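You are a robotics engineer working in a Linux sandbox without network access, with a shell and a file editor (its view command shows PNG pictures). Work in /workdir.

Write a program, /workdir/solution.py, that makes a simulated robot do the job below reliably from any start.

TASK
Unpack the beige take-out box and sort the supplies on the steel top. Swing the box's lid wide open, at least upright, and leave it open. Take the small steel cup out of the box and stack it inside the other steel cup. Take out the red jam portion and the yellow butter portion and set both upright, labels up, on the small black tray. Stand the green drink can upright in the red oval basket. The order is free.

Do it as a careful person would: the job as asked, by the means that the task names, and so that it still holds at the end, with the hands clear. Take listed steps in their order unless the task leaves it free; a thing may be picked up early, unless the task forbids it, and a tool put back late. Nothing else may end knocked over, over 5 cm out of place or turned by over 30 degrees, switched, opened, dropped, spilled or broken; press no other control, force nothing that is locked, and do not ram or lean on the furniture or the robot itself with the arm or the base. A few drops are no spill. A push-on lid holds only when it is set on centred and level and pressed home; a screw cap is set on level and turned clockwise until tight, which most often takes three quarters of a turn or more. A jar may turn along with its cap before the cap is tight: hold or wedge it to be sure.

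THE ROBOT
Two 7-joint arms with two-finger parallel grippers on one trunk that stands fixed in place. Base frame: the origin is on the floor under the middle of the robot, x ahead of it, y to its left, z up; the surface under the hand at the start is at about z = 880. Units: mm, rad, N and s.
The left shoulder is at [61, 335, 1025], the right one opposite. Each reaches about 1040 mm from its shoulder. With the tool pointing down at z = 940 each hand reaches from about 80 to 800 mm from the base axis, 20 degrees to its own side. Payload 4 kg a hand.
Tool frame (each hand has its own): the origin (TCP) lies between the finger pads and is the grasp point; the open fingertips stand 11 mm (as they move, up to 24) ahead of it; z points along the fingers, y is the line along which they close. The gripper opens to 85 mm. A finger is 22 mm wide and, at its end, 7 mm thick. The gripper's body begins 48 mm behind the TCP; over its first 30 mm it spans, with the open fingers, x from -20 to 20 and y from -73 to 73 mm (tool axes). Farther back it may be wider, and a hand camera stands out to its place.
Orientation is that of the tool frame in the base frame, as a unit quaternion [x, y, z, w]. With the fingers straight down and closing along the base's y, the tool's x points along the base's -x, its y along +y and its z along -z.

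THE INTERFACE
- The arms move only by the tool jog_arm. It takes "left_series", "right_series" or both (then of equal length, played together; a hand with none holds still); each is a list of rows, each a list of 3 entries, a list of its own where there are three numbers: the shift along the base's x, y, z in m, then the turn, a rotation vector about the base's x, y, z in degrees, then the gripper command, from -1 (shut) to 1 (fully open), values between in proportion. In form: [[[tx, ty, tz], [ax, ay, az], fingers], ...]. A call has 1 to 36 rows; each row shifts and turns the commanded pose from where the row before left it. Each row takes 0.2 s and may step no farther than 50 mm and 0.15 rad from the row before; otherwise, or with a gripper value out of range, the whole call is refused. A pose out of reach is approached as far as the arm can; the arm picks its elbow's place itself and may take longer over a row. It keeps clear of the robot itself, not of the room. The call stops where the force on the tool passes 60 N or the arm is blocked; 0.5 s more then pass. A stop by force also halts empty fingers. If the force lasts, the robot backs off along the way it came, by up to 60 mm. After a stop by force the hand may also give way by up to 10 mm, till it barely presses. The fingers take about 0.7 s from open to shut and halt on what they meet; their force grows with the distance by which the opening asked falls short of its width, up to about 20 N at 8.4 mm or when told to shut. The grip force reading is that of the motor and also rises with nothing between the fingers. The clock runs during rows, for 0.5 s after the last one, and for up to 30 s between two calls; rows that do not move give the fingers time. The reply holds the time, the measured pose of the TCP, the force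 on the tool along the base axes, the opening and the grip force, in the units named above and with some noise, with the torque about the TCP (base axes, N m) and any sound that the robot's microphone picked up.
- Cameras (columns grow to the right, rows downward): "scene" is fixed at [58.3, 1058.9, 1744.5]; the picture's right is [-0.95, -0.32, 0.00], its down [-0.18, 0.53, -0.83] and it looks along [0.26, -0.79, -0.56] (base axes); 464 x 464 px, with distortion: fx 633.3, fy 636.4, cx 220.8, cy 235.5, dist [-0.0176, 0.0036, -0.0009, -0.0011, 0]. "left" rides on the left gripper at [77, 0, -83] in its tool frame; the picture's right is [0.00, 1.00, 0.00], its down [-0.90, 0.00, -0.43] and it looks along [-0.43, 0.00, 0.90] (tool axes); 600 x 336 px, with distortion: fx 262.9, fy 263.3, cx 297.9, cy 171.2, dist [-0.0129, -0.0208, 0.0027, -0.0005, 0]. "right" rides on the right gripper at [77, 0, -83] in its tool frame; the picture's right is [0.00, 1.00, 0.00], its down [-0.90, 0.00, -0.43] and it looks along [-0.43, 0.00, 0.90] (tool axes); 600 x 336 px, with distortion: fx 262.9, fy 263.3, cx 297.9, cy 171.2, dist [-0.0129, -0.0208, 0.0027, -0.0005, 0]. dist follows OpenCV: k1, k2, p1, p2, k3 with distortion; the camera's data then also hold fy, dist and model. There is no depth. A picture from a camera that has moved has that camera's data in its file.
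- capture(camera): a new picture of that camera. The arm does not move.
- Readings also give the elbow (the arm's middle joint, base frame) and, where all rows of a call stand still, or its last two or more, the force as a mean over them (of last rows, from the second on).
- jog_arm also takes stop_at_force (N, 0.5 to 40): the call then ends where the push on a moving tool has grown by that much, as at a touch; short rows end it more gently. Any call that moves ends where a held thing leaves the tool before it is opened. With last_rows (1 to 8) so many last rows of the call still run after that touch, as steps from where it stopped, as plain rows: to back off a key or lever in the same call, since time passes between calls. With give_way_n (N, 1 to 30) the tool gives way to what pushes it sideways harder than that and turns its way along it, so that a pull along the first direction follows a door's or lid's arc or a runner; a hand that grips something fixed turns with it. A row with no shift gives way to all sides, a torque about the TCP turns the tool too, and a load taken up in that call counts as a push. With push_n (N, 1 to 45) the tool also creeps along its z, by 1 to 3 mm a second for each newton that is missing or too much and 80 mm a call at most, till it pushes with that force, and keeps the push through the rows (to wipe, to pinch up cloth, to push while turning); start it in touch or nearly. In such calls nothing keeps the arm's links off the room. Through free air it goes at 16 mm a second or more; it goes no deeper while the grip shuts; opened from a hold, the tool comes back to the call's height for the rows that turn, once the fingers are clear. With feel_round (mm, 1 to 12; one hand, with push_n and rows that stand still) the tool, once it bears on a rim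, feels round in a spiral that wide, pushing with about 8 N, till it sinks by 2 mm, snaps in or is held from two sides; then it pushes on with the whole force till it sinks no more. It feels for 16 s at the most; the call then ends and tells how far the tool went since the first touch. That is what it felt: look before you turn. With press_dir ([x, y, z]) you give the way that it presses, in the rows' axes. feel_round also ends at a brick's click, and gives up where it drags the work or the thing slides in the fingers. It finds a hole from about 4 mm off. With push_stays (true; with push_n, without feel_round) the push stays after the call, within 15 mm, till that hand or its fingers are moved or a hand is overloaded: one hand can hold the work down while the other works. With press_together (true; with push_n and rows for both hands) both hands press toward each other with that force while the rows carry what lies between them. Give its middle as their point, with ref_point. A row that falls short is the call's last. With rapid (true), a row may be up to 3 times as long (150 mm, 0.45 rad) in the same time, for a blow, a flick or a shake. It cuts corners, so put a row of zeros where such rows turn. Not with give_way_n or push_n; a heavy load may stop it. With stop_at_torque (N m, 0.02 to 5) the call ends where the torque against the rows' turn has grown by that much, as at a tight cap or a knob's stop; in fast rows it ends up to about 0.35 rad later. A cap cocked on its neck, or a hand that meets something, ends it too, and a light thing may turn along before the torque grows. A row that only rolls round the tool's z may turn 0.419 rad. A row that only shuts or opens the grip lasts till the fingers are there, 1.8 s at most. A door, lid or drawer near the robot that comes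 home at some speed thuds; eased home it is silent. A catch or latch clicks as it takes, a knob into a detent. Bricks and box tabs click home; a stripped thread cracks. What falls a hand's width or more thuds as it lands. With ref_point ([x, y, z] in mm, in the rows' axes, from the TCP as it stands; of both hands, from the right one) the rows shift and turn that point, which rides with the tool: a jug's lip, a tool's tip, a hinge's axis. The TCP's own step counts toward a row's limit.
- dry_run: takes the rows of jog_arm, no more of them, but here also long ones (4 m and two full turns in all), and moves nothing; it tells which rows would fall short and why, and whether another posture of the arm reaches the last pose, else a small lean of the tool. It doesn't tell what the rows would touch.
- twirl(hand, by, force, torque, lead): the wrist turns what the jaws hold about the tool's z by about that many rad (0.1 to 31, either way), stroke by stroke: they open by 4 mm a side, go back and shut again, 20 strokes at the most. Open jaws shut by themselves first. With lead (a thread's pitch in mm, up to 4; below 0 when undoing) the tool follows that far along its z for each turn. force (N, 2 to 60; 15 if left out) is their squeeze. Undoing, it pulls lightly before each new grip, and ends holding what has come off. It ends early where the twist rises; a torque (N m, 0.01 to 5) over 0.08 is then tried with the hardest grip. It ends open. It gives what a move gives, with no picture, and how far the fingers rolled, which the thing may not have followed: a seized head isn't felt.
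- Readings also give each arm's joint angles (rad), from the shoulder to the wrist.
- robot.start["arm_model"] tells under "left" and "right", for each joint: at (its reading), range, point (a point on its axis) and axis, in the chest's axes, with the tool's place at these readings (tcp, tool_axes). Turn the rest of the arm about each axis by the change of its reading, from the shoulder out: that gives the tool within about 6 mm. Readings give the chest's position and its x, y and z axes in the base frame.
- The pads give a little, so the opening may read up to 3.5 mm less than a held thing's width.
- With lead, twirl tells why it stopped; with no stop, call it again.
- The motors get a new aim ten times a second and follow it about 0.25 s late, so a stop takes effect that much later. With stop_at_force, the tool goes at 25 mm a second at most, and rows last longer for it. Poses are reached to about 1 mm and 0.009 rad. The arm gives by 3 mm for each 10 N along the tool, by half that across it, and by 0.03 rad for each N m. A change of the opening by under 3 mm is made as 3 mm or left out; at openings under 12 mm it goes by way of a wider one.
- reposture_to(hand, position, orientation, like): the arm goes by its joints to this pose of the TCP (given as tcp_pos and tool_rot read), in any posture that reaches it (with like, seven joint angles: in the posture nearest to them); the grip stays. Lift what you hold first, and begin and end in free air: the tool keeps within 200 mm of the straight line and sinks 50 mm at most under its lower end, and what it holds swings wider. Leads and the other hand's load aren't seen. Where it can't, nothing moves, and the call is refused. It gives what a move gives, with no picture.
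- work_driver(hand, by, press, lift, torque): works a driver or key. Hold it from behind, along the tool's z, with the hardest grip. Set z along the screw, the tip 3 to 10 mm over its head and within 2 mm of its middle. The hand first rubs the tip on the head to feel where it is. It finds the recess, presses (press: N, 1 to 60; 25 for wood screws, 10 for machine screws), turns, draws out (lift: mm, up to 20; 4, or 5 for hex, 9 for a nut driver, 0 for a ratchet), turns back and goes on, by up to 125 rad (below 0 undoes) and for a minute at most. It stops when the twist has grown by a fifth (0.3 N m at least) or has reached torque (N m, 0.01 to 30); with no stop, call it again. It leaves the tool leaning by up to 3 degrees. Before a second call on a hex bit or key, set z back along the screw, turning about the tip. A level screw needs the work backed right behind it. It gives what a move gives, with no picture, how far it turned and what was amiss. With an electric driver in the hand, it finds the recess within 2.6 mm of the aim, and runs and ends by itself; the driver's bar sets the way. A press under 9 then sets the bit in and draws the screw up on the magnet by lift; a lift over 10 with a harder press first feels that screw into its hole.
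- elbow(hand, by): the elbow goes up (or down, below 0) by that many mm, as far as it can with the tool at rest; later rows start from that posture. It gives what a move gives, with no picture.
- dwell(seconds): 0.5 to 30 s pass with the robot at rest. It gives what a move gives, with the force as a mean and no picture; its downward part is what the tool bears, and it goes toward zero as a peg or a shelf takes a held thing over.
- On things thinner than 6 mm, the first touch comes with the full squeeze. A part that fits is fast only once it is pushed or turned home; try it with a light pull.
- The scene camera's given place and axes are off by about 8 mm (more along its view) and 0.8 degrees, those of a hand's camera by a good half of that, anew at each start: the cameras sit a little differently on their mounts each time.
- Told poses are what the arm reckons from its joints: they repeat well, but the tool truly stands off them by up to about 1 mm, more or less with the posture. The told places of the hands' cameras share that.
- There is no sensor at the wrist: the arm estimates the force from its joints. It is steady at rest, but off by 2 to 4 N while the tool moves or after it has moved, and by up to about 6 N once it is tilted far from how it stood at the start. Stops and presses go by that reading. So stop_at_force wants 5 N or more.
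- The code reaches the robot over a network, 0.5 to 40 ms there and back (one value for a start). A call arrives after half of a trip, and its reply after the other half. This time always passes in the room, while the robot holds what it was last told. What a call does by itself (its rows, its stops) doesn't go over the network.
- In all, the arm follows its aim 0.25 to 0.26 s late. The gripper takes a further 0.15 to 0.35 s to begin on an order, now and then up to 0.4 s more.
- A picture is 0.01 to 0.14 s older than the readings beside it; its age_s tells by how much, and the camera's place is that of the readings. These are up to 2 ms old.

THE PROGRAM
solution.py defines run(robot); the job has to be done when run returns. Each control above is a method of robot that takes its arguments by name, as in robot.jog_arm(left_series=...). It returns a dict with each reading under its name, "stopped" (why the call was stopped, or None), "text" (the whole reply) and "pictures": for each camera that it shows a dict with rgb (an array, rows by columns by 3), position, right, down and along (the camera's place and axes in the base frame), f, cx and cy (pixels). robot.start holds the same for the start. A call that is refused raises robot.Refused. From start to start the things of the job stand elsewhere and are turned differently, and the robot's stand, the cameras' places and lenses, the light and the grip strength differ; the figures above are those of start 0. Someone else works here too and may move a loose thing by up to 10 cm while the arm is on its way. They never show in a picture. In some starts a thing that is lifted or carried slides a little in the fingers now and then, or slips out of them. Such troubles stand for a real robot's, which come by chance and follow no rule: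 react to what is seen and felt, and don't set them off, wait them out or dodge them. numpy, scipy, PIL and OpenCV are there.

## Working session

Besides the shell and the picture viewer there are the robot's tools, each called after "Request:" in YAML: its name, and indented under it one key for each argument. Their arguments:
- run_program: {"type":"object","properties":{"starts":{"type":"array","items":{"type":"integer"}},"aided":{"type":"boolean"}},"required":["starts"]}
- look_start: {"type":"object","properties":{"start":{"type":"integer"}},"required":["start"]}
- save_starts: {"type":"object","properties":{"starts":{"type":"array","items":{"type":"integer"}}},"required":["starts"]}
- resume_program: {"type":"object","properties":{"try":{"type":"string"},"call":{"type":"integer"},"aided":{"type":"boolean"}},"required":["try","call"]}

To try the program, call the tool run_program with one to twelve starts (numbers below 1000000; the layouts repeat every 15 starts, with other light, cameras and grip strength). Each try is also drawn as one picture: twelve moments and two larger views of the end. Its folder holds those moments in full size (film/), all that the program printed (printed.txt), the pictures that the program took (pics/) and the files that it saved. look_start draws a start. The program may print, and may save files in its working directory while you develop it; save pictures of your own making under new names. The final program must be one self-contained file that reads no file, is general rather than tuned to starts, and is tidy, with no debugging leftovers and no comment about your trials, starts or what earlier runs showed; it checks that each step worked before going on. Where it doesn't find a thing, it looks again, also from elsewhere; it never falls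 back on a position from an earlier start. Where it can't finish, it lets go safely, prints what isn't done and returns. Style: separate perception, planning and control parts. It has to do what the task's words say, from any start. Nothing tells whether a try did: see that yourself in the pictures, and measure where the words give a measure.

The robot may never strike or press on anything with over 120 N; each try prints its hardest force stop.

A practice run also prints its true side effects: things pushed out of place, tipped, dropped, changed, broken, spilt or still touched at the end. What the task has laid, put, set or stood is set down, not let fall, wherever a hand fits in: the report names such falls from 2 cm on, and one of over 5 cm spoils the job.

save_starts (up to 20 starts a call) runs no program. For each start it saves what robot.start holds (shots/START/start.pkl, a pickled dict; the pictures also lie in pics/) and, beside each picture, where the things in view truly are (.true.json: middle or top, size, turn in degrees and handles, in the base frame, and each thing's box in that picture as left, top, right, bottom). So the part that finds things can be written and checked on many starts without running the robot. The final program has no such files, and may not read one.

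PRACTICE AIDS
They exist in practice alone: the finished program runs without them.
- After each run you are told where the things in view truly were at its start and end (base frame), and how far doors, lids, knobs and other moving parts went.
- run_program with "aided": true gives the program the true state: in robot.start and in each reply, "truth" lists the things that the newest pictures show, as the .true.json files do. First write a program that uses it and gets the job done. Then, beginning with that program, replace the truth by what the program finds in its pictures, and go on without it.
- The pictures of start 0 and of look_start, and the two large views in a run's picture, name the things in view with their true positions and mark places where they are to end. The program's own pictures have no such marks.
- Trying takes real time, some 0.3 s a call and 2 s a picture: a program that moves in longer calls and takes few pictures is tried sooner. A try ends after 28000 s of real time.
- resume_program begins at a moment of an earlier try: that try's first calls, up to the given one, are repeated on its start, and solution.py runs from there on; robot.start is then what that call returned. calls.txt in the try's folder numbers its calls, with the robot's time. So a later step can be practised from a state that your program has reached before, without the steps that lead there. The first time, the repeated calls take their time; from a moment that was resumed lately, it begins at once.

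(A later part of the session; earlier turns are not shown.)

```bash
cd /workdir && cut -c1-170 runs/005_start21/trace.txt | grep -v "^  t " | head -150
```

```text
 look 1 left survey
 look 2 left survey
 look 3 right survey
 look 4 right survey
    find box ok 0.92 [752.0, -2.0, 880.0] 0 24 err [0.1, -1.6] tilt 0 lid -0.5
    find basket ok 1.04 [532.0, -197.0, 880.0] -10 0 err [-2.3, -0.5] tilt 0
    find can ok 1.05 [743.0, -251.0, 880.0] 0 0 err [-2.4, -1.2, 0.0] tilt 0
    find tray ok 1.13 [538.0, 83.0, 880.0] 47 0 err [-2.7, -1.4] tilt 0
    find other cup ok 0.77 [654.0, 246.0, 880.0] 0 0 err [-1.4, -0.7, 0.5] tilt 0
STEP can 10
    plan ('right', 85.0, [742.0, -251.0, 974.0, -20.0, 15.0], [532.0, -197.0, 978.0, -20.0, 15.0], 8)
 look 5 right transfer/approach
    find box ok 0.51 [755.0, 1.0, 880.0] -1 23 err [2.9, 0.8] tilt 0 lid -1.6
    find can ok 1.03 [744.0, -251.0, 880.0] 0 0 err [-0.9, -0.8, 0.0] tilt 0
    plan ('right', 85.0, [744.0, -251.0, 974.0, -20.0, 15.0], [532.0, -197.0, 978.0, -20.0, 15.0], 8)
 look 6 right transfer/approach
    find box ok 0.46 [754.0, 1.0, 880.0] -1 24 err [2.2, 1.0] tilt 0 lid -1.0
    find can ok 1.07 [745.0, -251.0, 880.0] 0 0 err [-0.4, -0.6, 0.0] tilt 0
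    plan ('right', 85.0, [744.0, -251.0, 974.0, -20.0, 15.0], [532.0, -197.0, 978.0, -20.0, 15.0], 8)
 look 7 right transfer/approach
    find can ok 1.06 [745.0, -251.0, 880.0] 0 0 err [-0.1, -0.6, 0.0] tilt 0
    plan ('right', 85.0, [745.0, -251.0, 974.0, -20.0, 15.0], [532.0, -197.0, 978.0, -20.0, 15.0], 8)
 look 8 right transfer/deliver
    fit can 0.94 [483.0, -180.0, 916.0] lean 1 err [-1.3, -0.1, 0.7] tilt 1
    find basket ok 0.78 [533.0, -196.0, 880.0] -10 0 err [-1.5, -0.4] tilt 0
 look 9 right transfer/deliver
    fit can 0.91 [533.0, -196.0, 912.0] lean 0 err [-0.9, 0.2, 0.8] tilt 1
    find basket ok 0.74 [533.0, -196.0, 880.0] -10 0 err [-0.6, -0.0] tilt 0
 look 10 right transfer
    find can ok 0.84 [534.0, -197.0, 884.0] 0 0 err [-0.0, 0.5, 0.0] tilt 0
    find basket ok 0.81 [534.0, -196.0, 880.0] -10 0 err [-0.3, -0.1] tilt 0
STEP lid 13
 look 11 right open_lid
    find box ok 0.84 [753.0, -1.0, 880.0] 0 25 err [0.7, -0.9] tilt 0 lid 0.1
 look 12 right open_lid
    find box ok 0.71 [751.0, -1.0, 880.0] 1 25 err [-1.3, -0.7] tilt 0 lid 0.0
 look 13 right open_lid/check_lid/look_at
    find box ok 0.78 [751.0, -1.0, 880.0] 0 117 err [-0.8, -1.4] tilt 0 lid 1.6
    find butter ok 0.86 [752.0, 66.0, 884.0] 0 0 err [0.0, 0.1, -0.1] tilt 0
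    find jam ok 0.86 [752.0, -67.0, 884.0] 0 0 err [0.0, -0.7, -0.1] tilt 0
    find cup ok 0.67 [752.0, -1.0, 884.0] 0 0 err [0.3, -0.8, 0.5] tilt 0
STEP butter 14
    plan ('left', 54.0, [752.0, 68.0, 917.0, 100.0, -25.0], [558.0, 107.0, 917.0, 100.0, -25.0], 41)
 look 14 left transfer/approach
    find box ok 0.6 [753.0, 0.0, 880.0] 0 117 err [1.1, 0.3] tilt 0 lid 2.0
    find cup ok 0.7 [753.0, -0.0, 884.0] 0 0 err [0.6, -0.3, 0.5] tilt 0
    find butter ok 0.96 [752.0, 66.0, 884.0] 0 0 err [0.4, 0.2, -0.1] tilt 0
    plan ('left', 54.0, [752.0, 69.0, 917.0, 100.0, -25.0], [558.0, 107.0, 917.0, 100.0, -25.0], 41)
 look 15 left transfer/approach
    find box ok 0.52 [752.0, 1.0, 880.0] 0 117 err [0.4, 0.6] tilt 0 lid 2.1
    find cup ok 0.7 [752.0, -0.0, 884.0] 0 0 err [0.2, -0.4, 0.5] tilt 0
    find butter ok 0.95 [752.0, 66.0, 884.0] 0 0 err [0.2, 0.3, -0.1] tilt 0
    plan ('left', 54.0, [752.0, 69.0, 917.0, 100.0, -25.0], [558.0, 107.0, 917.0, 100.0, -25.0], 41)
 look 16 left transfer/approach
    find box ok 0.49 [753.0, 0.0, 880.0] 0 117 err [0.8, 0.5] tilt 0 lid 1.6
    find cup ok 0.74 [753.0, -0.0, 884.0] 0 0 err [0.5, -0.1, 0.5] tilt 0
    find butter ok 0.94 [752.0, 66.0, 884.0] 0 0 err [0.3, 0.4, -0.1] tilt 0
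    plan ('left', 54.0, [752.0, 69.0, 917.0, 100.0, -25.0], [558.0, 107.0, 917.0, 100.0, -25.0], 41)
 look 17 left transfer/deliver
    fit butter 0.87 [558.0, 116.0, 915.0] lean 3 err [0.7, 0.2, -0.5] tilt 0
    find tray ok 1.01 [542.0, 84.0, 880.0] 47 0 err [0.5, -0.0] tilt 0
 look 18 left transfer/deliver
    fit butter 0.89 [563.0, 107.0, 912.0] lean 2 err [0.1, 0.9, -0.9] tilt 2
    find tray ok 1.0 [541.0, 84.0, 880.0] 47 0 err [0.4, 0.1] tilt 0
 look 19 left transfer
    find butter ok 0.97 [562.0, 105.0, 884.0] 0 0 err [0.7, -0.2, -0.1] tilt 0
    find tray ok 1.04 [541.0, 84.0, 880.0] 47 0 err [0.4, 0.1] tilt 0
STEP jam 18
    plan ('right', 54.0, [752.0, -69.0, 917.0, -100.0, -25.0], [521.0, 60.0, 917.0, -100.0, -25.0], 44)
 look 20 right transfer/approach
    find box ok 0.57 [753.0, -1.0, 880.0] 0 116 err [0.9, -1.3] tilt 0 lid 1.0
    find cup ok 0.7 [752.0, 0.0, 884.0] 0 0 err [0.5, 0.3, 0.5] tilt 0
    find jam ok 0.93 [752.0, -66.0, 884.0] 0 0 err [0.4, -0.3, -0.1] tilt 0
    plan ('right', 54.0, [752.0, -69.0, 917.0, -100.0, -25.0], [521.0, 60.0, 917.0, -100.0, -25.0], 44)
 look 21 right transfer/approach
    find box ok 0.52 [753.0, -1.0, 880.0] 0 116 err [0.8, -1.0] tilt 0 lid 0.6
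    find cup ok 0.66 [753.0, 1.0, 884.0] 0 0 err [0.8, 0.6, 0.5] tilt 0
    find jam ok 0.94 [753.0, -66.0, 884.0] 0 0 err [0.5, 0.1, -0.1] tilt 0
    plan ('right', 54.0, [752.0, -68.0, 917.0, -100.0, -25.0], [521.0, 60.0, 917.0, -100.0, -25.0], 44)
 look 22 right transfer/approach
    find box ok 0.5 [753.0, -0.0, 880.0] 0 114 err [0.8, -0.5] tilt 0 lid -0.7
    find cup ok 0.68 [753.0, 0.0, 884.0] 0 0 err [0.9, 0.1, 0.5] tilt 0
    find jam ok 0.94 [753.0, -66.0, 884.0] 0 0 err [0.5, -0.5, -0.1] tilt 0
    plan ('right', 54.0, [752.0, -69.0, 917.0, -100.0, -25.0], [521.0, 60.0, 917.0, -100.0, -25.0], 44)
 look 23 right transfer/deliver
    fit jam 0.88 [522.0, 66.0, 916.0] lean 1 err [0.9, 0.1, -0.2] tilt 1
    find butter ok 0.89 [562.0, 105.0, 884.0] 0 0 err [0.7, -0.2, -0.1] tilt 0
    find tray ok 0.98 [542.0, 84.0, 880.0] 47 0 err [0.8, 0.4] tilt 0
 look 24 right transfer/deliver
    fit jam 0.88 [522.0, 62.0, 912.0] lean 1 err [1.0, -0.9, -0.2] tilt 1
    find butter ok 0.89 [562.0, 104.0, 884.0] 0 0 err [0.7, -0.5, -0.1] tilt 0
    find tray ok 0.97 [542.0, 84.0, 880.0] 47 0 err [0.8, 0.3] tilt 0
 look 25 right transfer
    find jam ok 0.95 [521.0, 63.0, 884.0] 0 0 err [0.5, 0.6, -0.1] tilt 0
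    find tray ok 1.03 [542.0, 84.0, 880.0] 47 0 err [0.6, 0.1] tilt 0
STEP cup 23
    plan ('left', 80.0, [751.0, 0.0, 926.0, 0.0, 25.0], [651.0, 246.0, 941.0, 10.0, 25.0], 20)
 look 26 left transfer/approach
    find box ok 0.73 [752.0, -0.0, 880.0] 0 115 err [-0.4, -0.3] tilt 0 lid 0.1
    find cup ok 0.7 [752.0, -0.0, 884.0] 0 0 err [-0.5, -0.2, 0.5] tilt 0
    plan ('left', 80.0, [749.0, -0.0, 926.0, 0.0, 25.0], [651.0, 246.0, 941.0, 10.0, 25.0], 20)
 look 27 left transfer/approach
    find box ok 0.71 [752.0, -0.0, 880.0] 0 116 err [-0.3, -0.3] tilt 0 lid 1.2
    find cup ok 0.69 [752.0, -0.0, 884.0] 0 0 err [-0.2, -0.1, 0.5] tilt 0
    plan ('left', 80.0, [749.0, -0.0, 926.0, 0.0, 25.0], [651.0, 246.0, 941.0, 10.0, 25.0], 20)
 look 28 left transfer/approach
    find box ok 0.69 [751.0, -0.0, 880.0] 0 114 err [-0.7, -0.1] tilt 0 lid -1.4
    find cup ok 0.66 [751.0, 0.0, 884.0] 0 0 err [-0.5, 0.0, 0.5] tilt 0
    plan ('left', 80.0, [749.0, 0.0, 926.0, 0.0, 25.0], [651.0, 246.0, 941.0, 10.0, 25.0], 20)
 look 29 left transfer/deliver
    fit cup 0.67 [689.0, 252.0, 929.0] lean 1 err [-1.2, 0.8, -1.1] tilt 1
    find other cup ok 0.59 [655.0, 248.0, 880.0] 0 0 err [-0.3, 0.6, 0.5] tilt 0
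 look 30 left transfer/deliver
    fit cup 0.66 [654.0, 248.0, 927.0] lean 1 err [-2.1, 0.4, 0.3] tilt 1
    find other cup ok 0.63 [653.0, 247.0, 880.0] 0 0 err [-1.7, 0.4, 0.5] tilt 0
 look 31 left transfer
    find cup ok 0.49 [655.0, 248.0, 899.0] 0 0 err [-1.1, 0.5, -1.5] tilt 0
INSPECT cup 28
 look 32 left inspect/look_at
    find cup ok 0.71 [656.0, 249.0, 899.0] 0 0 err [-0.1, 0.9, -1.5] tilt 0
INSPECT jam 28
 look 33 left inspect/look_at
    find jam ok 0.91 [520.0, 63.0, 884.0] 0 0 err [-1.0, 0.5, -0.1] tilt 0
    find tray ok 1.06 [540.0, 84.0, 880.0] 47 0 err [-0.6, -0.1] tilt 0
INSPECT butter 28
 look 34 left inspect/look_at
    find butter ok 0.92 [560.0, 105.0, 884.0] 0 0 err [-0.7, -0.2, -0.1] tilt 0
    find tray ok 1.03 [540.0, 84.0, 880.0] 47 0 err [-0.7, -0.1] tilt 0
INSPECT lid 29
 look 35 left inspect/check_lid/look_at
    find box ok 0.77 [750.0, -0.0, 880.0] 0 117 err [-1.8, -0.4] tilt 0 lid 1.4
INSPECT can 29
 look 36 right inspect/look_at
    find can ok 0.62 [534.0, -197.0, 884.0] 0 0 err [0.1, 0.4, 0.0] tilt 0
    find basket ok 0.9 [533.0, -196.0, 880.0] -10 0 err [-0.7, -0.1] tilt 0
!! All done.
```

Request:
run_program:
  starts: [22,23,24,25,26,27,28,29,30,31,32,33]
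  aided: true

```text
start 22: the program ran to its end; ended at 249 s after 161 calls; force stops 0; side effects: none; picture: runs/006_start22/film.png
truly, at the start (base frame, mm): take-out box lid middle [708.0, 0.0, 969.0], turned to 24.7 degrees (shut 0.0, open 125.0); sauce cup middle [694.0, 0.0, 902.0], turned 90.0 degrees; sauce cup prep top [482.0, 238.0, 884.0], turned 68.0 degrees; jam portion middle [694.0, -66.0, 898.0], turned 90.0 degrees; bill tray middle [417.0, 55.0, 887.0], turned -99.0 degrees; butter portion middle [694.0, 66.0, 898.0], turned 90.0 degrees; drink can middle [665.0, -189.0, 941.0], turned -2.0 degrees; serving basket middle [504.0, -190.0, 902.0], turned 180.0 degrees; sauce cup middle [482.0, 238.0, 898.0], turned 68.0 degrees; retarder thermostat middle [253.0, -200.0, 845.0], turned to 90.0 degrees (shut 0.0, open 180.0); lemon half middle [380.0, 443.0, 904.0], turned 90.0 degrees; lemon half middle [440.0, 443.0, 904.0], turned 90.0 degrees
truly, at the end (base frame, mm): take-out box lid middle [818.0, 0.0, 981.0], turned to 114.6 degrees (shut 0.0, open 125.0); sauce cup middle [481.0, 238.0, 919.0], turned 87.0 degrees; jam portion middle [422.0, 86.0, 898.0], turned 89.0 degrees; bill tray middle [417.0, 55.0, 887.0], turned -99.0 degrees; butter portion middle [412.0, 23.0, 898.0], turned 77.0 degrees; drink can middle [505.0, -190.0, 945.0], turned -2.0 degrees; serving basket middle [504.0, -190.0, 902.0], turned -180.0 degrees; lemon half middle [380.0, 443.0, 904.0], turned 90.0 degrees; sauce cup middle [481.0, 238.0, 898.0], turned 69.0 degrees; lemon half middle [440.0, 443.0, 904.0], turned 90.0 degrees; side plate middle [410.0, 460.0, 892.0], turned 90.0 degrees; lemon half middle [410.0, 495.0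, 904.0], turned 90.0 degrees; retarder thermostat middle [253.0, -200.0, 845.0], turned to 90.0 degrees (shut 0.0, open 180.0)
truly, parts that move: take-out box lid turns from 0 (shut) to 125 (open) degrees: 24.7 at the start, 24.7 to 114.6 on the way, 114.6 at the end; retarder thermostat turns from 0 (shut) to 180 (open) degrees: 90 at the start, 90 to 90 on the way, 90 at the end; top dough drawer slides from 0 (shut) to 380 (open) mm: -0 at the start, -0 to -0 on the way, -0 at the end; fourth dough drawer slides from 0 (shut) to 380 (open) mm: -0 at the start, -0 to -0 on the way, -0 at the end; middle dough drawer slides from 0 (shut) to 380 (open) mm: -0 at the start, -0 to -0 on the way, -0 at the end
there is too little room round the butter
All done.

start 23: the program ran to its end; ended at 329 s after 237 calls; force stops 0; side effects: none; picture: runs/006_start23/film.png
truly, at the start (base frame, mm): take-out box lid middle [624.0, 0.0, 969.0], turned to 24.7 degrees (shut 0.0, open 125.0); sauce cup middle [610.0, 0.0, 902.0], turned 90.0 degrees; sauce cup prep top [315.0, 252.0, 884.0], turned 82.0 degrees; jam portion middle [610.0, -66.0, 898.0], turned 90.0 degrees; bill tray middle [284.0, 15.0, 887.0], turned -173.0 degrees; butter portion middle [610.0, 66.0, 898.0], turned 90.0 degrees; drink can middle [653.0, -189.0, 941.0], turned -41.0 degrees; serving basket middle [420.0, -190.0, 902.0], turned -180.0 degrees; sauce cup middle [315.0, 252.0, 898.0], turned 82.0 degrees; retarder thermostat middle [203.0, -200.0, 845.0], turned to 90.0 degrees (shut 0.0, open 180.0); take-out box middle [610.0, 0.0, 900.0], turned -90.0 degrees; lemon half middle [330.0, 443.0, 904.0], turned 90.0 degrees; lemon half middle [390.0, 443.0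, 904.0], turned 90.0 degrees; side plate middle [360.0, 460.0, 892.0], turned 90.0 degrees
truly, at the end (base frame, mm): take-out box lid middle [734.0, 0.0, 981.0], turned to 114.5 degrees (shut 0.0, open 125.0); sauce cup middle [316.0, 252.0, 919.0], turned 100.0 degrees; jam portion middle [255.0, 13.0, 898.0], turned 130.0 degrees; bill tray middle [284.0, 15.0, 887.0], turned -173.0 degrees; butter portion middle [315.0, 16.0, 898.0], turned 90.0 degrees; drink can middle [421.0, -189.0, 945.0], turned -125.0 degrees; serving basket middle [421.0, -190.0, 902.0], turned -180.0 degrees; sauce cup middle [316.0, 252.0, 898.0], turned 83.0 degrees; lemon half middle [330.0, 443.0, 904.0], turned 90.0 degrees; lemon half middle [390.0, 443.0, 904.0], turned 90.0 degrees; side plate middle [360.0, 460.0, 892.0], turned 90.0 degrees; retarder thermostat middle [203.0, -200.0, 845.0], turned to 90.0 degrees (shut 0.0, open 180.0)
truly, parts that move: take-out box lid turns from 0 (shut) to 125 (open) degrees: 24.7 at the start, 24.7 to 114.5 on the way, 114.5 at the end; retarder thermostat turns from 0 (shut) to 180 (open) degrees: 90 at the start, 90 to 90 on the way, 90 at the end; top dough drawer slides from 0 (shut) to 380 (open) mm: -0 at the start, -0 to -0 on the way, -0 at the end; fourth dough drawer slides from 0 (shut) to 380 (open) mm: -0 at the start, -0 to -0 on the way, -0 at the end; middle dough drawer slides from 0 (shut) to 380 (open) mm: -0 at the start, -0 to -0 on the way, -0 at the end
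the can could not be set down
the can slipped out of the fingers
All done.

start 24: the program ran to its end; ended at 228 s after 149 calls; force stops 0; side effects: none; picture: runs/006_start24/film.png
truly, at the start (base frame, mm): take-out box lid middle [514.0, 0.0, 969.0], turned to 24.7 degrees (shut 0.0, open 125.0); sauce cup middle [500.0, 0.0, 902.0], turned 90.0 degrees; sauce cup prep top [463.0, 172.0, 884.0], turned -29.0 degrees; jam portion middle [500.0, -66.0, 898.0], turned 90.0 degrees; bill tray middle [294.0, -37.0, 887.0], turned 4.0 degrees; butter portion middle [500.0, 66.0, 898.0], turned 90.0 degrees; drink can middle [692.0, -105.0, 941.0], turned 56.0 degrees; serving basket middle [363.0, -213.0, 902.0], turned 3.0 degrees; sauce cup middle [463.0, 172.0, 898.0], turned -29.0 degrees; take-out box middle [500.0, 0.0, 900.0], turned -90.0 degrees; retarder thermostat middle [203.0, -200.0, 845.0], turned to 90.0 degrees (shut 0.0, open 180.0); lemon half middle [330.0, 443.0, 904.0], turned 90.0 degrees; lemon half middle [390.0, 443.0, 904.0], turned 90.0 degrees
truly, at the end (base frame, mm): take-out box lid middle [623.0, 0.0, 982.0], turned to 113.4 degrees (shut 0.0, open 125.0); sauce cup middle [464.0, 172.0, 917.0], turned 100.0 degrees; sauce cup prep top [464.0, 172.0, 884.0], turned -28.0 degrees; jam portion middle [262.0, -37.0, 898.0], turned 130.0 degrees; bill tray middle [294.0, -37.0, 887.0], turned 4.0 degrees; butter portion middle [325.0, -38.0, 898.0], turned 89.0 degrees; drink can middle [364.0, -213.0, 945.0], turned 57.0 degrees; serving basket middle [363.0, -213.0, 902.0], turned 3.0 degrees; lemon half middle [390.0, 443.0, 904.0], turned 90.0 degrees; side plate middle [360.0, 460.0, 892.0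], turned 90.0 degrees; sauce cup middle [464.0, 172.0, 898.0], turned -28.0 degrees; retarder thermostat middle [203.0, -200.0, 845.0], turned to 90.0 degrees (shut 0.0, open 180.0)
truly, parts that move: take-out box lid turns from 0 (shut) to 125 (open) degrees: 24.7 at the start, 24.7 to 113.4 on the way, 113.4 at the end; retarder thermostat turns from 0 (shut) to 180 (open) degrees: 90 at the start, 90 to 90 on the way, 90 at the end; top dough drawer slides from 0 (shut) to 380 (open) mm: -0 at the start, -0 to -0 on the way, -0 at the end; fourth dough drawer slides from 0 (shut) to 380 (open) mm: -0 at the start, -0 to -0 on the way, -0 at the end; middle dough drawer slides from 0 (shut) to 380 (open) mm: -0 at the start, -0 to -0 on the way, -0 at the end
All done.

start 25: the program ran to its end; ended at 692 s after 426 calls; force stops 0; side effects: none; picture: runs/006_start25/film.png
truly, at the start (base frame, mm): take-out box lid middle [552.0, 0.0, 969.0], turned to 24.7 degrees (shut 0.0, open 125.0); sauce cup middle [538.0, 0.0, 902.0], turned 90.0 degrees; sauce cup prep top [518.0, 232.0, 884.0], turned -134.0 degrees; jam portion middle [538.0, -66.0, 898.0], turned 90.0 degrees; bill tray middle [334.0, 123.0, 887.0], turned 105.0 degrees; butter portion middle [538.0, 66.0, 898.0], turned 90.0 degrees; drink can middle [686.0, -126.0, 941.0], turned -39.0 degrees; serving basket middle [348.0, -190.0, 902.0], turned 180.0 degrees; sauce cup middle [518.0, 232.0, 898.0], turned -134.0 degrees; take-out box middle [538.0, 0.0, 900.0], turned -90.0 degrees; retarder thermostat middle [203.0, -200.0, 845.0], turned to 90.0 degrees (shut 0.0, open 180.0); lemon half middle [330.0, 443.0, 904.0], turned 90.0 degrees; lemon half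 middle [390.0, 443.0, 904.0], turned 90.0 degrees; side plate middle [360.0, 460.0, 892.0], turned 90.0 degrees; lemon half middle [360.0, 495.0, 904.0], turned 90.0 degrees
truly, at the end (base frame, mm): take-out box lid middle [659.0, 0.0, 980.0], turned to 115.5 degrees (shut 0.0, open 125.0); sauce cup middle [519.0, 232.0, 917.0], turned 98.0 degrees; sauce cup prep top [520.0, 232.0, 884.0], turned -135.0 degrees; jam portion middle [326.0, 150.0, 898.0], turned 79.0 degrees; bill tray middle [334.0, 123.0, 887.0], turned 105.0 degrees; butter portion middle [341.0, 91.0, 898.0], turned 70.0 degrees; drink can middle [701.0, -42.0, 941.0], turned -52.0 degrees; serving basket middle [348.0, -190.0, 902.0], turned 180.0 degrees; lemon half middle [330.0, 443.0, 904.0], turned 90.0 degrees; lemon half middle [390.0, 443.0, 904.0], turned 90.0 degrees; side plate middle [360.0, 460.0, 892.0], turned 90.0 degrees; sauce cup middle [520.0, 232.0, 898.0], turned -135.0 degrees; retarder thermostat middle [203.0, -200.0, 845.0], turned to 90.0 degrees (shut 0.0, open 180.0)
truly, parts that move: take-out box lid turns from 0 (shut) to 125 (open) degrees: 24.7 at the start, 24.7 to 115.5 on the way, 115.5 at the end; retarder thermostat turns from 0 (shut) to 180 (open) degrees: 90 at the start, 90 to 90 on the way, 90 at the end; top dough drawer slides from 0 (shut) to 380 (open) mm: -0 at the start, -0 to -0 on the way, -0 at the end; fourth dough drawer slides from 0 (shut) to 380 (open) mm: -0 at the start, -0 to -0 on the way, -0 at the end; middle dough drawer slides from 0 (shut) to 380 (open) mm: -0 at the start, -0 to -0 on the way, -0 at the end; lemon press lever turns from 0 (shut) to 80 (open) degrees: -0 at the start, -0 to -0 on the way, -0 at the end
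there is no free way for the hand
there is no free way for the hand
there is no free way for the hand
the can is nowhere to be seen
the can is nowhere to be seen
the can is nowhere to be seen
the can is nowhere to be seen
the can is nowhere to be seen
the can is nowhere to be seen
Not done: the can does not stand in the basket.

start 26: the program ran to its end; ended at 219 s after 149 calls; force stops 0; side effects: none; picture: runs/006_start26/film.png
truly, at the start (base frame, mm): take-out box lid middle [744.0, 12.0, 969.0], turned to 24.7 degrees (shut 0.0, open 125.0); sauce cup middle [730.0, 12.0, 902.0], turned 90.0 degrees; sauce cup prep top [598.0, 213.0, 884.0], turned 155.0 degrees; jam portion middle [730.0, -54.0, 898.0], turned 90.0 degrees; bill tray middle [440.0, 25.0, 887.0], turned -50.0 degrees; butter portion middle [730.0, 78.0, 898.0], turned 90.0 degrees; drink can middle [769.0, -180.0, 941.0], turned -115.0 degrees; serving basket middle [540.0, -178.0, 902.0], turned -180.0 degrees; retarder thermostat middle [353.0, -150.0, 845.0], turned to 90.0 degrees (shut 0.0, open 180.0); sauce cup middle [598.0, 213.0, 898.0], turned 155.0 degrees
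truly, at the end (base frame, mm): take-out box lid middle [854.0, 12.0, 981.0], turned to 114.9 degrees (shut 0.0, open 125.0); sauce cup middle [599.0, 213.0, 917.0], turned 100.0 degrees; sauce cup prep top [599.0, 213.0, 884.0], turned 154.0 degrees; jam portion middle [421.0, 48.0, 898.0], turned 100.0 degrees; bill tray middle [440.0, 25.0, 887.0], turned -50.0 degrees; butter portion middle [460.0, -1.0, 898.0], turned 91.0 degrees; drink can middle [540.0, -178.0, 945.0], turned -115.0 degrees; serving basket middle [540.0, -178.0, 902.0], turned -180.0 degrees; lemon half middle [480.0, 493.0, 904.0], turned 90.0 degrees; retarder thermostat middle [353.0, -150.0, 845.0], turned to 90.0 degrees (shut 0.0, open 180.0); lemon half middle [540.0, 493.0, 904.0], turned 90.0 degrees; side plate middle [510.0, 510.0, 892.0], turned 90.0 degrees; sauce cup middle [599.0, 213.0, 898.0], turned 154.0 degrees; lemon half middle [510.0, 545.0, 904.0], turned 90.0 degrees
truly, parts that move: take-out box lid turns from 0 (shut) to 125 (open) degrees: 24.7 at the start, 24.7 to 114.9 on the way, 114.9 at the end; retarder thermostat turns from 0 (shut) to 180 (open) degrees: 90 at the start, 90 to 90 on the way, 90 at the end; top dough drawer slides from 0 (shut) to 380 (open) mm: -0 at the start, -0 to -0 on the way, -0 at the end; fourth dough drawer slides from 0 (shut) to 380 (open) mm: -0 at the start, -0 to -0 on the way, -0 at the end; middle dough drawer slides from 0 (shut) to 380 (open) mm: -0 at the start, -0 to -0 on the way, -0 at the end
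All done.

start 27: the program ran to its end; ended at 226 s after 149 calls; force stops 0; side effects: none; picture: runs/006_start27/film.png
truly, at the start (base frame, mm): take-out box lid middle [722.0, 0.0, 969.0], turned to 24.7 degrees (shut 0.0, open 125.0); sauce cup middle [708.0, 0.0, 902.0], turned 90.0 degrees; sauce cup prep top [577.0, 175.0, 884.0], turned 168.0 degrees; jam portion middle [708.0, -66.0, 898.0], turned 90.0 degrees; bill tray middle [446.0, -14.0, 887.0], turned -167.0 degrees; butter portion middle [708.0, 66.0, 898.0], turned 90.0 degrees; drink can middle [753.0, -187.0, 941.0], turned -12.0 degrees; serving basket middle [518.0, -190.0, 902.0], turned 180.0 degrees; retarder thermostat middle [253.0, -200.0, 845.0], turned to 90.0 degrees (shut 0.0, open 180.0); sauce cup middle [577.0, 175.0, 898.0], turned 168.0 degrees; lemon half middle [380.0, 443.0, 904.0], turned 90.0 degrees; lemon half middle [440.0, 443.0, 904.0], turned 90.0 degrees
truly, at the end (base frame, mm): take-out box lid middle [832.0, 0.0, 981.0], turned to 114.4 degrees (shut 0.0, open 125.0); sauce cup middle [579.0, 174.0, 919.0], turned 101.0 degrees; sauce cup prep top [579.0, 174.0, 884.0], turned 168.0 degrees; jam portion middle [417.0, -22.0, 898.0], turned 30.0 degrees; bill tray middle [446.0, -14.0, 887.0], turned -167.0 degrees; butter portion middle [477.0, -13.0, 898.0], turned 90.0 degrees; drink can middle [518.0, -190.0, 945.0], turned -12.0 degrees; serving basket middle [518.0, -190.0, 902.0], turned 180.0 degrees; lemon half middle [380.0, 443.0, 904.0], turned 90.0 degrees; lemon half middle [440.0, 443.0, 904.0], turned 90.0 degrees; side plate middle [410.0, 460.0, 892.0], turned 90.0 degrees; lemon half middle [410.0, 495.0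, 904.0], turned 90.0 degrees; retarder thermostat middle [253.0, -200.0, 845.0], turned to 90.0 degrees (shut 0.0, open 180.0); sauce cup middle [579.0, 174.0, 898.0], turned 168.0 degrees
truly, parts that move: take-out box lid turns from 0 (shut) to 125 (open) degrees: 24.7 at the start, 24.7 to 114.4 on the way, 114.4 at the end; retarder thermostat turns from 0 (shut) to 180 (open) degrees: 90 at the start, 90 to 90 on the way, 90 at the end; top dough drawer slides from 0 (shut) to 380 (open) mm: -0 at the start, -0 to -0 on the way, -0 at the end; fourth dough drawer slides from 0 (shut) to 380 (open) mm: -0 at the start, -0 to -0 on the way, -0 at the end
All done.

start 28: the program ran to its end; ended at 217 s after 147 calls; force stops 0; side effects: none; picture: runs/006_start28/film.png
truly, at the start (base frame, mm): take-out box lid middle [594.0, 71.0, 969.0], turned to 24.7 degrees (shut 0.0, open 125.0); sauce cup middle [580.0, 71.0, 902.0], turned 90.0 degrees; sauce cup prep top [277.0, 256.0, 884.0], turned -133.0 degrees; jam portion middle [580.0, 5.0, 898.0], turned 90.0 degrees; bill tray middle [352.0, 96.0, 887.0], turned -38.0 degrees; butter portion middle [580.0, 137.0, 898.0], turned 90.0 degrees; drink can middle [678.0, -260.0, 941.0], turned -82.0 degrees; serving basket middle [372.0, -190.0, 902.0], turned 16.0 degrees; sauce cup middle [277.0, 256.0, 898.0], turned -133.0 degrees; retarder thermostat middle [203.0, -200.0, 845.0], turned to 90.0 degrees (shut 0.0, open 180.0); take-out box middle [580.0, 71.0, 900.0], turned -90.0 degrees; lemon half middle [330.0, 443.0, 904.0], turned 90.0 degrees; lemon half middle [390.0, 443.0, 904.0], turned 90.0 degrees; side plate middle [360.0, 460.0, 892.0], turned 90.0 degrees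; lemon half middle [360.0, 495.0, 904.0], turned 90.0 degrees
truly, at the end (base frame, mm): take-out box lid middle [703.0, 71.0, 982.0], turned to 113.9 degrees (shut 0.0, open 125.0); sauce cup middle [278.0, 256.0, 918.0], turned 90.0 degrees; sauce cup prep top [279.0, 256.0, 884.0], turned -133.0 degrees; jam portion middle [329.0, 112.0, 898.0], turned 110.0 degrees; bill tray middle [352.0, 96.0, 887.0], turned -38.0 degrees; butter portion middle [375.0, 75.0, 898.0], turned 90.0 degrees; drink can middle [372.0, -190.0, 945.0], turned -82.0 degrees; serving basket middle [372.0, -190.0, 902.0], turned 16.0 degrees; sauce cup middle [279.0, 256.0, 898.0], turned -133.0 degrees; lemon half middle [330.0, 443.0, 904.0], turned 90.0 degrees; lemon half middle [390.0, 443.0, 904.0], turned 90.0 degrees; side plate middle [360.0, 460.0, 892.0], turned 90.0 degrees; lemon half middle [360.0, 495.0, 904.0], turned 90.0 degrees; retarder thermostat middle [203.0, -200.0, 845.0], turned to 90.0 degrees (shut 0.0, open 180.0)
truly, parts that move: take-out box lid turns from 0 (shut) to 125 (open) degrees: 24.7 at the start, 24.7 to 113.9 on the way, 113.9 at the end; retarder thermostat turns from 0 (shut) to 180 (open) degrees: 90 at the start, 90 to 90 on the way, 90 at the end; top dough drawer slides from 0 (shut) to 380 (open) mm: -0 at the start, -0 to -0 on the way, -0 at the end; fourth dough drawer slides from 0 (shut) to 380 (open) mm: -0 at the start, -0 to -0 on the way, -0 at the end
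All done.

start 29: the program ran to its end; ended at 206 s after 147 calls; force stops 0; side effects: none; picture: runs/006_start29/film.png
truly, at the start (base frame, mm): take-out box lid middle [644.0, 84.0, 969.0], turned to 24.7 degrees (shut 0.0, open 125.0); sauce cup middle [630.0, 84.0, 902.0], turned 90.0 degrees; sauce cup prep top [544.0, 255.0, 884.0], turned -119.0 degrees; jam portion middle [630.0, 18.0, 898.0], turned 90.0 degrees; bill tray middle [390.0, 130.0, 887.0], turned 173.0 degrees; butter portion middle [630.0, 150.0, 898.0], turned 90.0 degrees; drink can middle [608.0, -209.0, 941.0], turned 176.0 degrees; serving basket middle [377.0, -142.0, 902.0], turned 82.0 degrees; retarder thermostat middle [253.0, -150.0, 845.0], turned to 90.0 degrees (shut 0.0, open 180.0); sauce cup middle [544.0, 255.0, 898.0], turned -119.0 degrees; take-out box middle [630.0, 84.0, 900.0], turned -90.0 degrees; lemon half middle [380.0, 493.0, 904.0], turned 90.0 degrees; lemon half middle [440.0, 493.0, 904.0], turned 90.0 degrees
truly, at the end (base frame, mm): take-out box lid middle [754.0, 84.0, 981.0], turned to 114.8 degrees (shut 0.0, open 125.0); sauce cup middle [544.0, 255.0, 917.0], turned 100.0 degrees; sauce cup prep top [544.0, 255.0, 884.0], turned -118.0 degrees; jam portion middle [360.0, 133.0, 898.0], turned 40.0 degrees; bill tray middle [390.0, 130.0, 887.0], turned 173.0 degrees; butter portion middle [419.0, 123.0, 898.0], turned 90.0 degrees; drink can middle [377.0, -142.0, 945.0], turned 175.0 degrees; serving basket middle [377.0, -142.0, 902.0], turned 82.0 degrees; lemon half middle [380.0, 493.0, 904.0], turned 90.0 degrees; lemon half middle [440.0, 493.0, 904.0], turned 90.0 degrees; sauce cup middle [544.0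, 255.0, 898.0], turned -118.0 degrees; side plate middle [410.0, 510.0, 892.0], turned 90.0 degrees; lemon half middle [410.0, 545.0, 904.0], turned 90.0 degrees; retarder thermostat middle [253.0, -150.0, 845.0], turned to 90.0 degrees (shut 0.0, open 180.0)
truly, parts that move: take-out box lid turns from 0 (shut) to 125 (open) degrees: 24.7 at the start, 24.7 to 114.8 on the way, 114.8 at the end; retarder thermostat turns from 0 (shut) to 180 (open) degrees: 90 at the start, 90 to 90 on the way, 90 at the end; top dough drawer slides from 0 (shut) to 380 (open) mm: -0 at the start, -0 to -0 on the way, -0 at the end; fourth dough drawer slides from 0 (shut) to 380 (open) mm: -0 at the start, -0 to -0 on the way, -0 at the end
All done.

start 30: the program ran to its end; ended at 225 s after 153 calls; force stops 0; side effects: none; picture: runs/006_start30/film.png
truly, at the start (base frame, mm): take-out box lid middle [506.0, 50.0, 969.0], turned to 24.7 degrees (shut 0.0, open 125.0); sauce cup middle [492.0, 50.0, 902.0], turned 90.0 degrees; sauce cup prep top [439.0, 313.0, 884.0], turned -84.0 degrees; bill tray middle [293.0, 78.0, 887.0], turned 91.0 degrees; butter portion middle [492.0, 116.0, 898.0], turned 90.0 degrees; drink can middle [711.0, -186.0, 941.0], turned 147.0 degrees; serving basket middle [357.0, -157.0, 902.0], turned 176.0 degrees; take-out box middle [492.0, 50.0, 900.0], turned -90.0 degrees; sauce cup middle [439.0, 313.0, 898.0], turned -84.0 degrees; retarder thermostat middle [203.0, -150.0, 845.0], turned to 90.0 degrees (shut 0.0, open 180.0); lemon half middle [330.0, 493.0, 904.0], turned 90.0 degrees
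truly, at the end (base frame, mm): take-out box lid middle [615.0, 50.0, 982.0], turned to 113.6 degrees (shut 0.0, open 125.0); sauce cup middle [441.0, 312.0, 919.0], turned 120.0 degrees; sauce cup prep top [441.0, 312.0, 884.0], turned -84.0 degrees; jam portion middle [292.0, 107.0, 898.0], turned 89.0 degrees; bill tray middle [293.0, 78.0, 887.0], turned 91.0 degrees; butter portion middle [295.0, 46.0, 898.0], turned 85.0 degrees; drink can middle [357.0, -157.0, 945.0], turned 148.0 degrees; serving basket middle [357.0, -157.0, 902.0], turned 176.0 degrees; sauce cup middle [441.0, 312.0, 898.0], turned -84.0 degrees; lemon half middle [390.0, 493.0, 904.0], turned 90.0 degrees; side plate middle [360.0, 510.0, 892.0], turned 90.0 degrees; retarder thermostat middle [203.0, -150.0, 845.0], turned to 90.0 degrees (shut 0.0, open 180.0); take-out box middle [492.0, 50.0, 900.0], turned -90.0 degrees
truly, parts that move: take-out box lid turns from 0 (shut) to 125 (open) degrees: 24.7 at the start, 24.7 to 113.6 on the way, 113.6 at the end; retarder thermostat turns from 0 (shut) to 180 (open) degrees: 90 at the start, 90 to 90 on the way, 90 at the end; top dough drawer slides from 0 (shut) to 380 (open) mm: -0 at the start, -0 to -0 on the way, -0 at the end; fourth dough drawer slides from 0 (shut) to 380 (open) mm: -0 at the start, -0 to -0 on the way, -0 at the end; middle dough drawer slides from 0 (shut) to 380 (open) mm: -0 at the start, -0 to -0 on the way, -0 at the end
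All done.

start 31: the program ran to its end; ended at 239 s after 155 calls; force stops 0; side effects: none; picture: runs/006_start31/film.png
truly, at the start (base frame, mm): take-out box lid middle [576.0, 50.0, 969.0], turned to 24.7 degrees (shut 0.0, open 125.0); sauce cup middle [562.0, 50.0, 902.0], turned 90.0 degrees; sauce cup prep top [462.0, 225.0, 884.0], turned -148.0 degrees; jam portion middle [562.0, -16.0, 898.0], turned 90.0 degrees; bill tray middle [336.0, 78.0, 887.0], turned -6.0 degrees; butter portion middle [562.0, 116.0, 898.0], turned 90.0 degrees; drink can middle [694.0, -194.0, 941.0], turned 11.0 degrees; serving basket middle [352.0, -152.0, 902.0], turned -98.0 degrees; sauce cup middle [462.0, 225.0, 898.0], turned -148.0 degrees; retarder thermostat middle [253.0, -150.0, 845.0], turned to 90.0 degrees (shut 0.0, open 180.0); take-out box middle [562.0, 50.0, 900.0], turned -90.0 degrees
truly, at the end (base frame, mm): take-out box lid middle [685.0, 50.0, 982.0], turned to 113.4 degrees (shut 0.0, open 125.0); sauce cup middle [464.0, 225.0, 917.0], turned 90.0 degrees; sauce cup prep top [464.0, 225.0, 884.0], turned -146.0 degrees; jam portion middle [367.0, 71.0, 898.0], turned 90.0 degrees; bill tray middle [336.0, 78.0, 887.0], turned -6.0 degrees; butter portion middle [303.0, 79.0, 898.0], turned 78.0 degrees; drink can middle [351.0, -153.0, 945.0], turned 10.0 degrees; serving basket middle [352.0, -152.0, 902.0], turned -98.0 degrees; sauce cup middle [464.0, 225.0, 898.0], turned -146.0 degrees; lemon half middle [380.0, 493.0, 904.0], turned 90.0 degrees; lemon half middle [440.0, 493.0, 904.0], turned 90.0 degrees; side plate middle [410.0, 510.0, 892.0], turned 90.0 degrees; lemon half middle [410.0, 545.0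, 904.0], turned 90.0 degrees; retarder thermostat middle [253.0, -150.0, 845.0], turned to 90.0 degrees (shut 0.0, open 180.0)
truly, parts that move: take-out box lid turns from 0 (shut) to 125 (open) degrees: 24.7 at the start, 24.7 to 113.4 on the way, 113.4 at the end; retarder thermostat turns from 0 (shut) to 180 (open) degrees: 90 at the start, 90 to 90 on the way, 90 at the end; top dough drawer slides from 0 (shut) to 380 (open) mm: -0 at the start, -0 to -0 on the way, -0 at the end; fourth dough drawer slides from 0 (shut) to 380 (open) mm: -0 at the start, -0 to -0 on the way, -0 at the end; middle dough drawer slides from 0 (shut) to 380 (open) mm: -0 at the start, -0 to -0 on the way, -0 at the end
there is too little room round the butter
All done.

start 32: the program ran to its end; ended at 223 s after 149 calls; force stops 0; side effects: none; picture: runs/006_start32/film.png
truly, at the start (base frame, mm): take-out box lid middle [680.0, 0.0, 969.0], turned to 24.7 degrees (shut 0.0, open 125.0); sauce cup middle [666.0, 0.0, 902.0], turned 90.0 degrees; sauce cup prep top [695.0, 251.0, 884.0], turned 37.0 degrees; jam portion middle [666.0, -66.0, 898.0], turned 90.0 degrees; bill tray middle [334.0, 34.0, 887.0], turned 100.0 degrees; butter portion middle [666.0, 66.0, 898.0], turned 90.0 degrees; drink can middle [704.0, -176.0, 941.0], turned 147.0 degrees; serving basket middle [443.0, -216.0, 902.0], turned -167.0 degrees; retarder thermostat middle [203.0, -200.0, 845.0], turned to 90.0 degrees (shut 0.0, open 180.0); lemon half middle [330.0, 443.0, 904.0], turned 90.0 degrees; lemon half middle [390.0, 443.0, 904.0], turned 90.0 degrees; side plate middle [360.0, 460.0, 892.0], turned 90.0 degrees
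truly, at the end (base frame, mm): take-out box lid middle [790.0, 0.0, 981.0], turned to 115.0 degrees (shut 0.0, open 125.0); sauce cup middle [694.0, 252.0, 917.0], turned 115.0 degrees; sauce cup prep top [694.0, 252.0, 884.0], turned 36.0 degrees; jam portion middle [329.0, 66.0, 898.0], turned 89.0 degrees; bill tray middle [334.0, 34.0, 887.0], turned 100.0 degrees; butter portion middle [340.0, 3.0, 898.0], turned 90.0 degrees; drink can middle [442.0, -217.0, 945.0], turned 145.0 degrees; serving basket middle [443.0, -216.0, 902.0], turned -167.0 degrees; lemon half middle [330.0, 443.0, 904.0], turned 90.0 degrees; lemon half middle [390.0, 443.0, 904.0], turned 90.0 degrees; side plate middle [360.0, 460.0, 892.0], turned 90.0 degrees; lemon half middle [360.0, 495.0, 904.0], turned 90.0 degrees; retarder thermostat middle [203.0, -200.0, 845.0], turned to 90.0 degrees (shut 0.0, open 180.0)
truly, parts that move: take-out box lid turns from 0 (shut) to 125 (open) degrees: 24.7 at the start, 24.7 to 115 on the way, 115 at the end; retarder thermostat turns from 0 (shut) to 180 (open) degrees: 90 at the start, 90 to 90 on the way, 90 at the end; top dough drawer slides from 0 (shut) to 380 (open) mm: -0 at the start, -0 to -0 on the way, -0 at the end; fourth dough drawer slides from 0 (shut) to 380 (open) mm: -0 at the start, -0 to -0 on the way, -0 at the end; middle dough drawer slides from 0 (shut) to 380 (open) mm: -0 at the start, -0 to -0 on the way, -0 at the end; lemon press lever turns from 0 (shut) to 80 (open) degrees: -0 at the start, -0 to -0 on the way, -0 at the end
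All done.

start 33: the program ran to its end; ended at 240 s after 151 calls; force stops 0; side effects: none; picture: runs/006_start33/film.png
truly, at the start (base frame, mm): take-out box lid middle [739.0, -50.0, 969.0], turned to 24.7 degrees (shut 0.0, open 125.0); sauce cup middle [725.0, -50.0, 902.0], turned 90.0 degrees; sauce cup prep top [712.0, 150.0, 884.0], turned -42.0 degrees; jam portion middle [725.0, -116.0, 898.0], turned 90.0 degrees; bill tray middle [436.0, 113.0, 887.0], turned -153.0 degrees; butter portion middle [725.0, 16.0, 898.0], turned 90.0 degrees; drink can middle [769.0, -231.0, 941.0], turned -84.0 degrees; serving basket middle [480.0, -228.0, 902.0], turned -146.0 degrees; retarder thermostat middle [253.0, -250.0, 845.0], turned to 90.0 degrees (shut 0.0, open 180.0); lemon half middle [380.0, 393.0, 904.0], turned 90.0 degrees; lemon half middle [440.0, 393.0, 904.0], turned 90.0 degrees; side plate middle [410.0, 410.0, 892.0], turned 90.0 degrees; lemon half middle [410.0, 445.0, 904.0], turned 90.0 degrees
truly, at the end (base frame, mm): take-out box lid middle [849.0, -50.0, 981.0], turned to 114.2 degrees (shut 0.0, open 125.0); sauce cup middle [713.0, 150.0, 918.0], turned 88.0 degrees; sauce cup prep top [713.0, 150.0, 884.0], turned -42.0 degrees; jam portion middle [410.0, 101.0, 898.0], turned 92.0 degrees; bill tray middle [436.0, 113.0, 887.0], turned -153.0 degrees; butter portion middle [463.0, 126.0, 898.0], turned 91.0 degrees; drink can middle [480.0, -227.0, 945.0], turned -84.0 degrees; serving basket middle [480.0, -228.0, 902.0], turned -146.0 degrees; lemon half middle [380.0, 393.0, 904.0], turned 90.0 degrees; lemon half middle [440.0, 393.0, 904.0], turned 90.0 degrees; side plate middle [410.0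, 410.0, 892.0], turned 90.0 degrees; lemon half middle [410.0, 445.0, 904.0], turned 90.0 degrees; retarder thermostat middle [253.0, -250.0, 845.0], turned to 90.0 degrees (shut 0.0, open 180.0)
truly, parts that move: take-out box lid turns from 0 (shut) to 125 (open) degrees: 24.7 at the start, 24.7 to 114.2 on the way, 114.2 at the end; retarder thermostat turns from 0 (shut) to 180 (open) degrees: 90 at the start, 90 to 90 on the way, 90 at the end; top dough drawer slides from 0 (shut) to 380 (open) mm: -0 at the start, -0 to -0 on the way, -0 at the end; fourth dough drawer slides from 0 (shut) to 380 (open) mm: -0 at the start, -0 to -0 on the way, -0 at the end; middle dough drawer slides from 0 (shut) to 380 (open) mm: -0 at the start, -0 to -0 on the way, -0 at the end; lemon press lever turns from 0 (shut) to 80 (open) degrees: -0 at the start, -0 to -0 on the way, -0 at the end
All done.
```

```bash
cd /workdir; ls; ls dev runs; wc -l dev/p*.py; cat dev/mk.sh
```

```text
dev
final.py
pics
runs
shots
solution.py
start0
tab.py
dev:
aid_job.py
build.py
core.py
data.py
e1.py
explib.py
mk.sh
mont.py
mounts.pkl
mounts2.pkl
p0_head.py
p1_shapes.py
p2_see.py
p2b_find.py
p3_plan.py
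p4_ctrl.py
p5_job.py
t1.py
t2.py
t3.py
t4.py
t4s.py
t5.py
t6.py
t_col.py
t_fing.py
t_fing2.py
t_plan.py
t_prof.py
t_see.py
trace.py

runs:
002_start1
003_start0
003_start10
003_start3
003_start6
004_start1
004_start11
004_start12
004_start13
004_start14
004_start2
004_start3
004_start4
004_start5
004_start7
004_start8
004_start9
005_start20
005_start21
006_start22
006_start23
006_start24
006_start25
006_start26
006_start27
006_start28
006_start29
006_start30
006_start31
006_start32
006_start33
   13 dev/p0_head.py
  165 dev/p1_shapes.py
  310 dev/p2_see.py
  187 dev/p2b_find.py
  364 dev/p3_plan.py
   74 dev/p4_ctrl.py
  392 dev/p5_job.py
 1505 total
#!/bin/sh
cd /workdir/dev
cat p0_head.py p1_shapes.py p2_see.py p2b_find.py p3_plan.py p4_ctrl.py p5_job.py > ../final.py
if [ "$1" = final ]; then cp ../final.py ../solution.py; else cat ../final.py trace.py $1 > ../solution.py; fi
python3 -c "import ast;ast.parse(open('../solution.py').read())"
```

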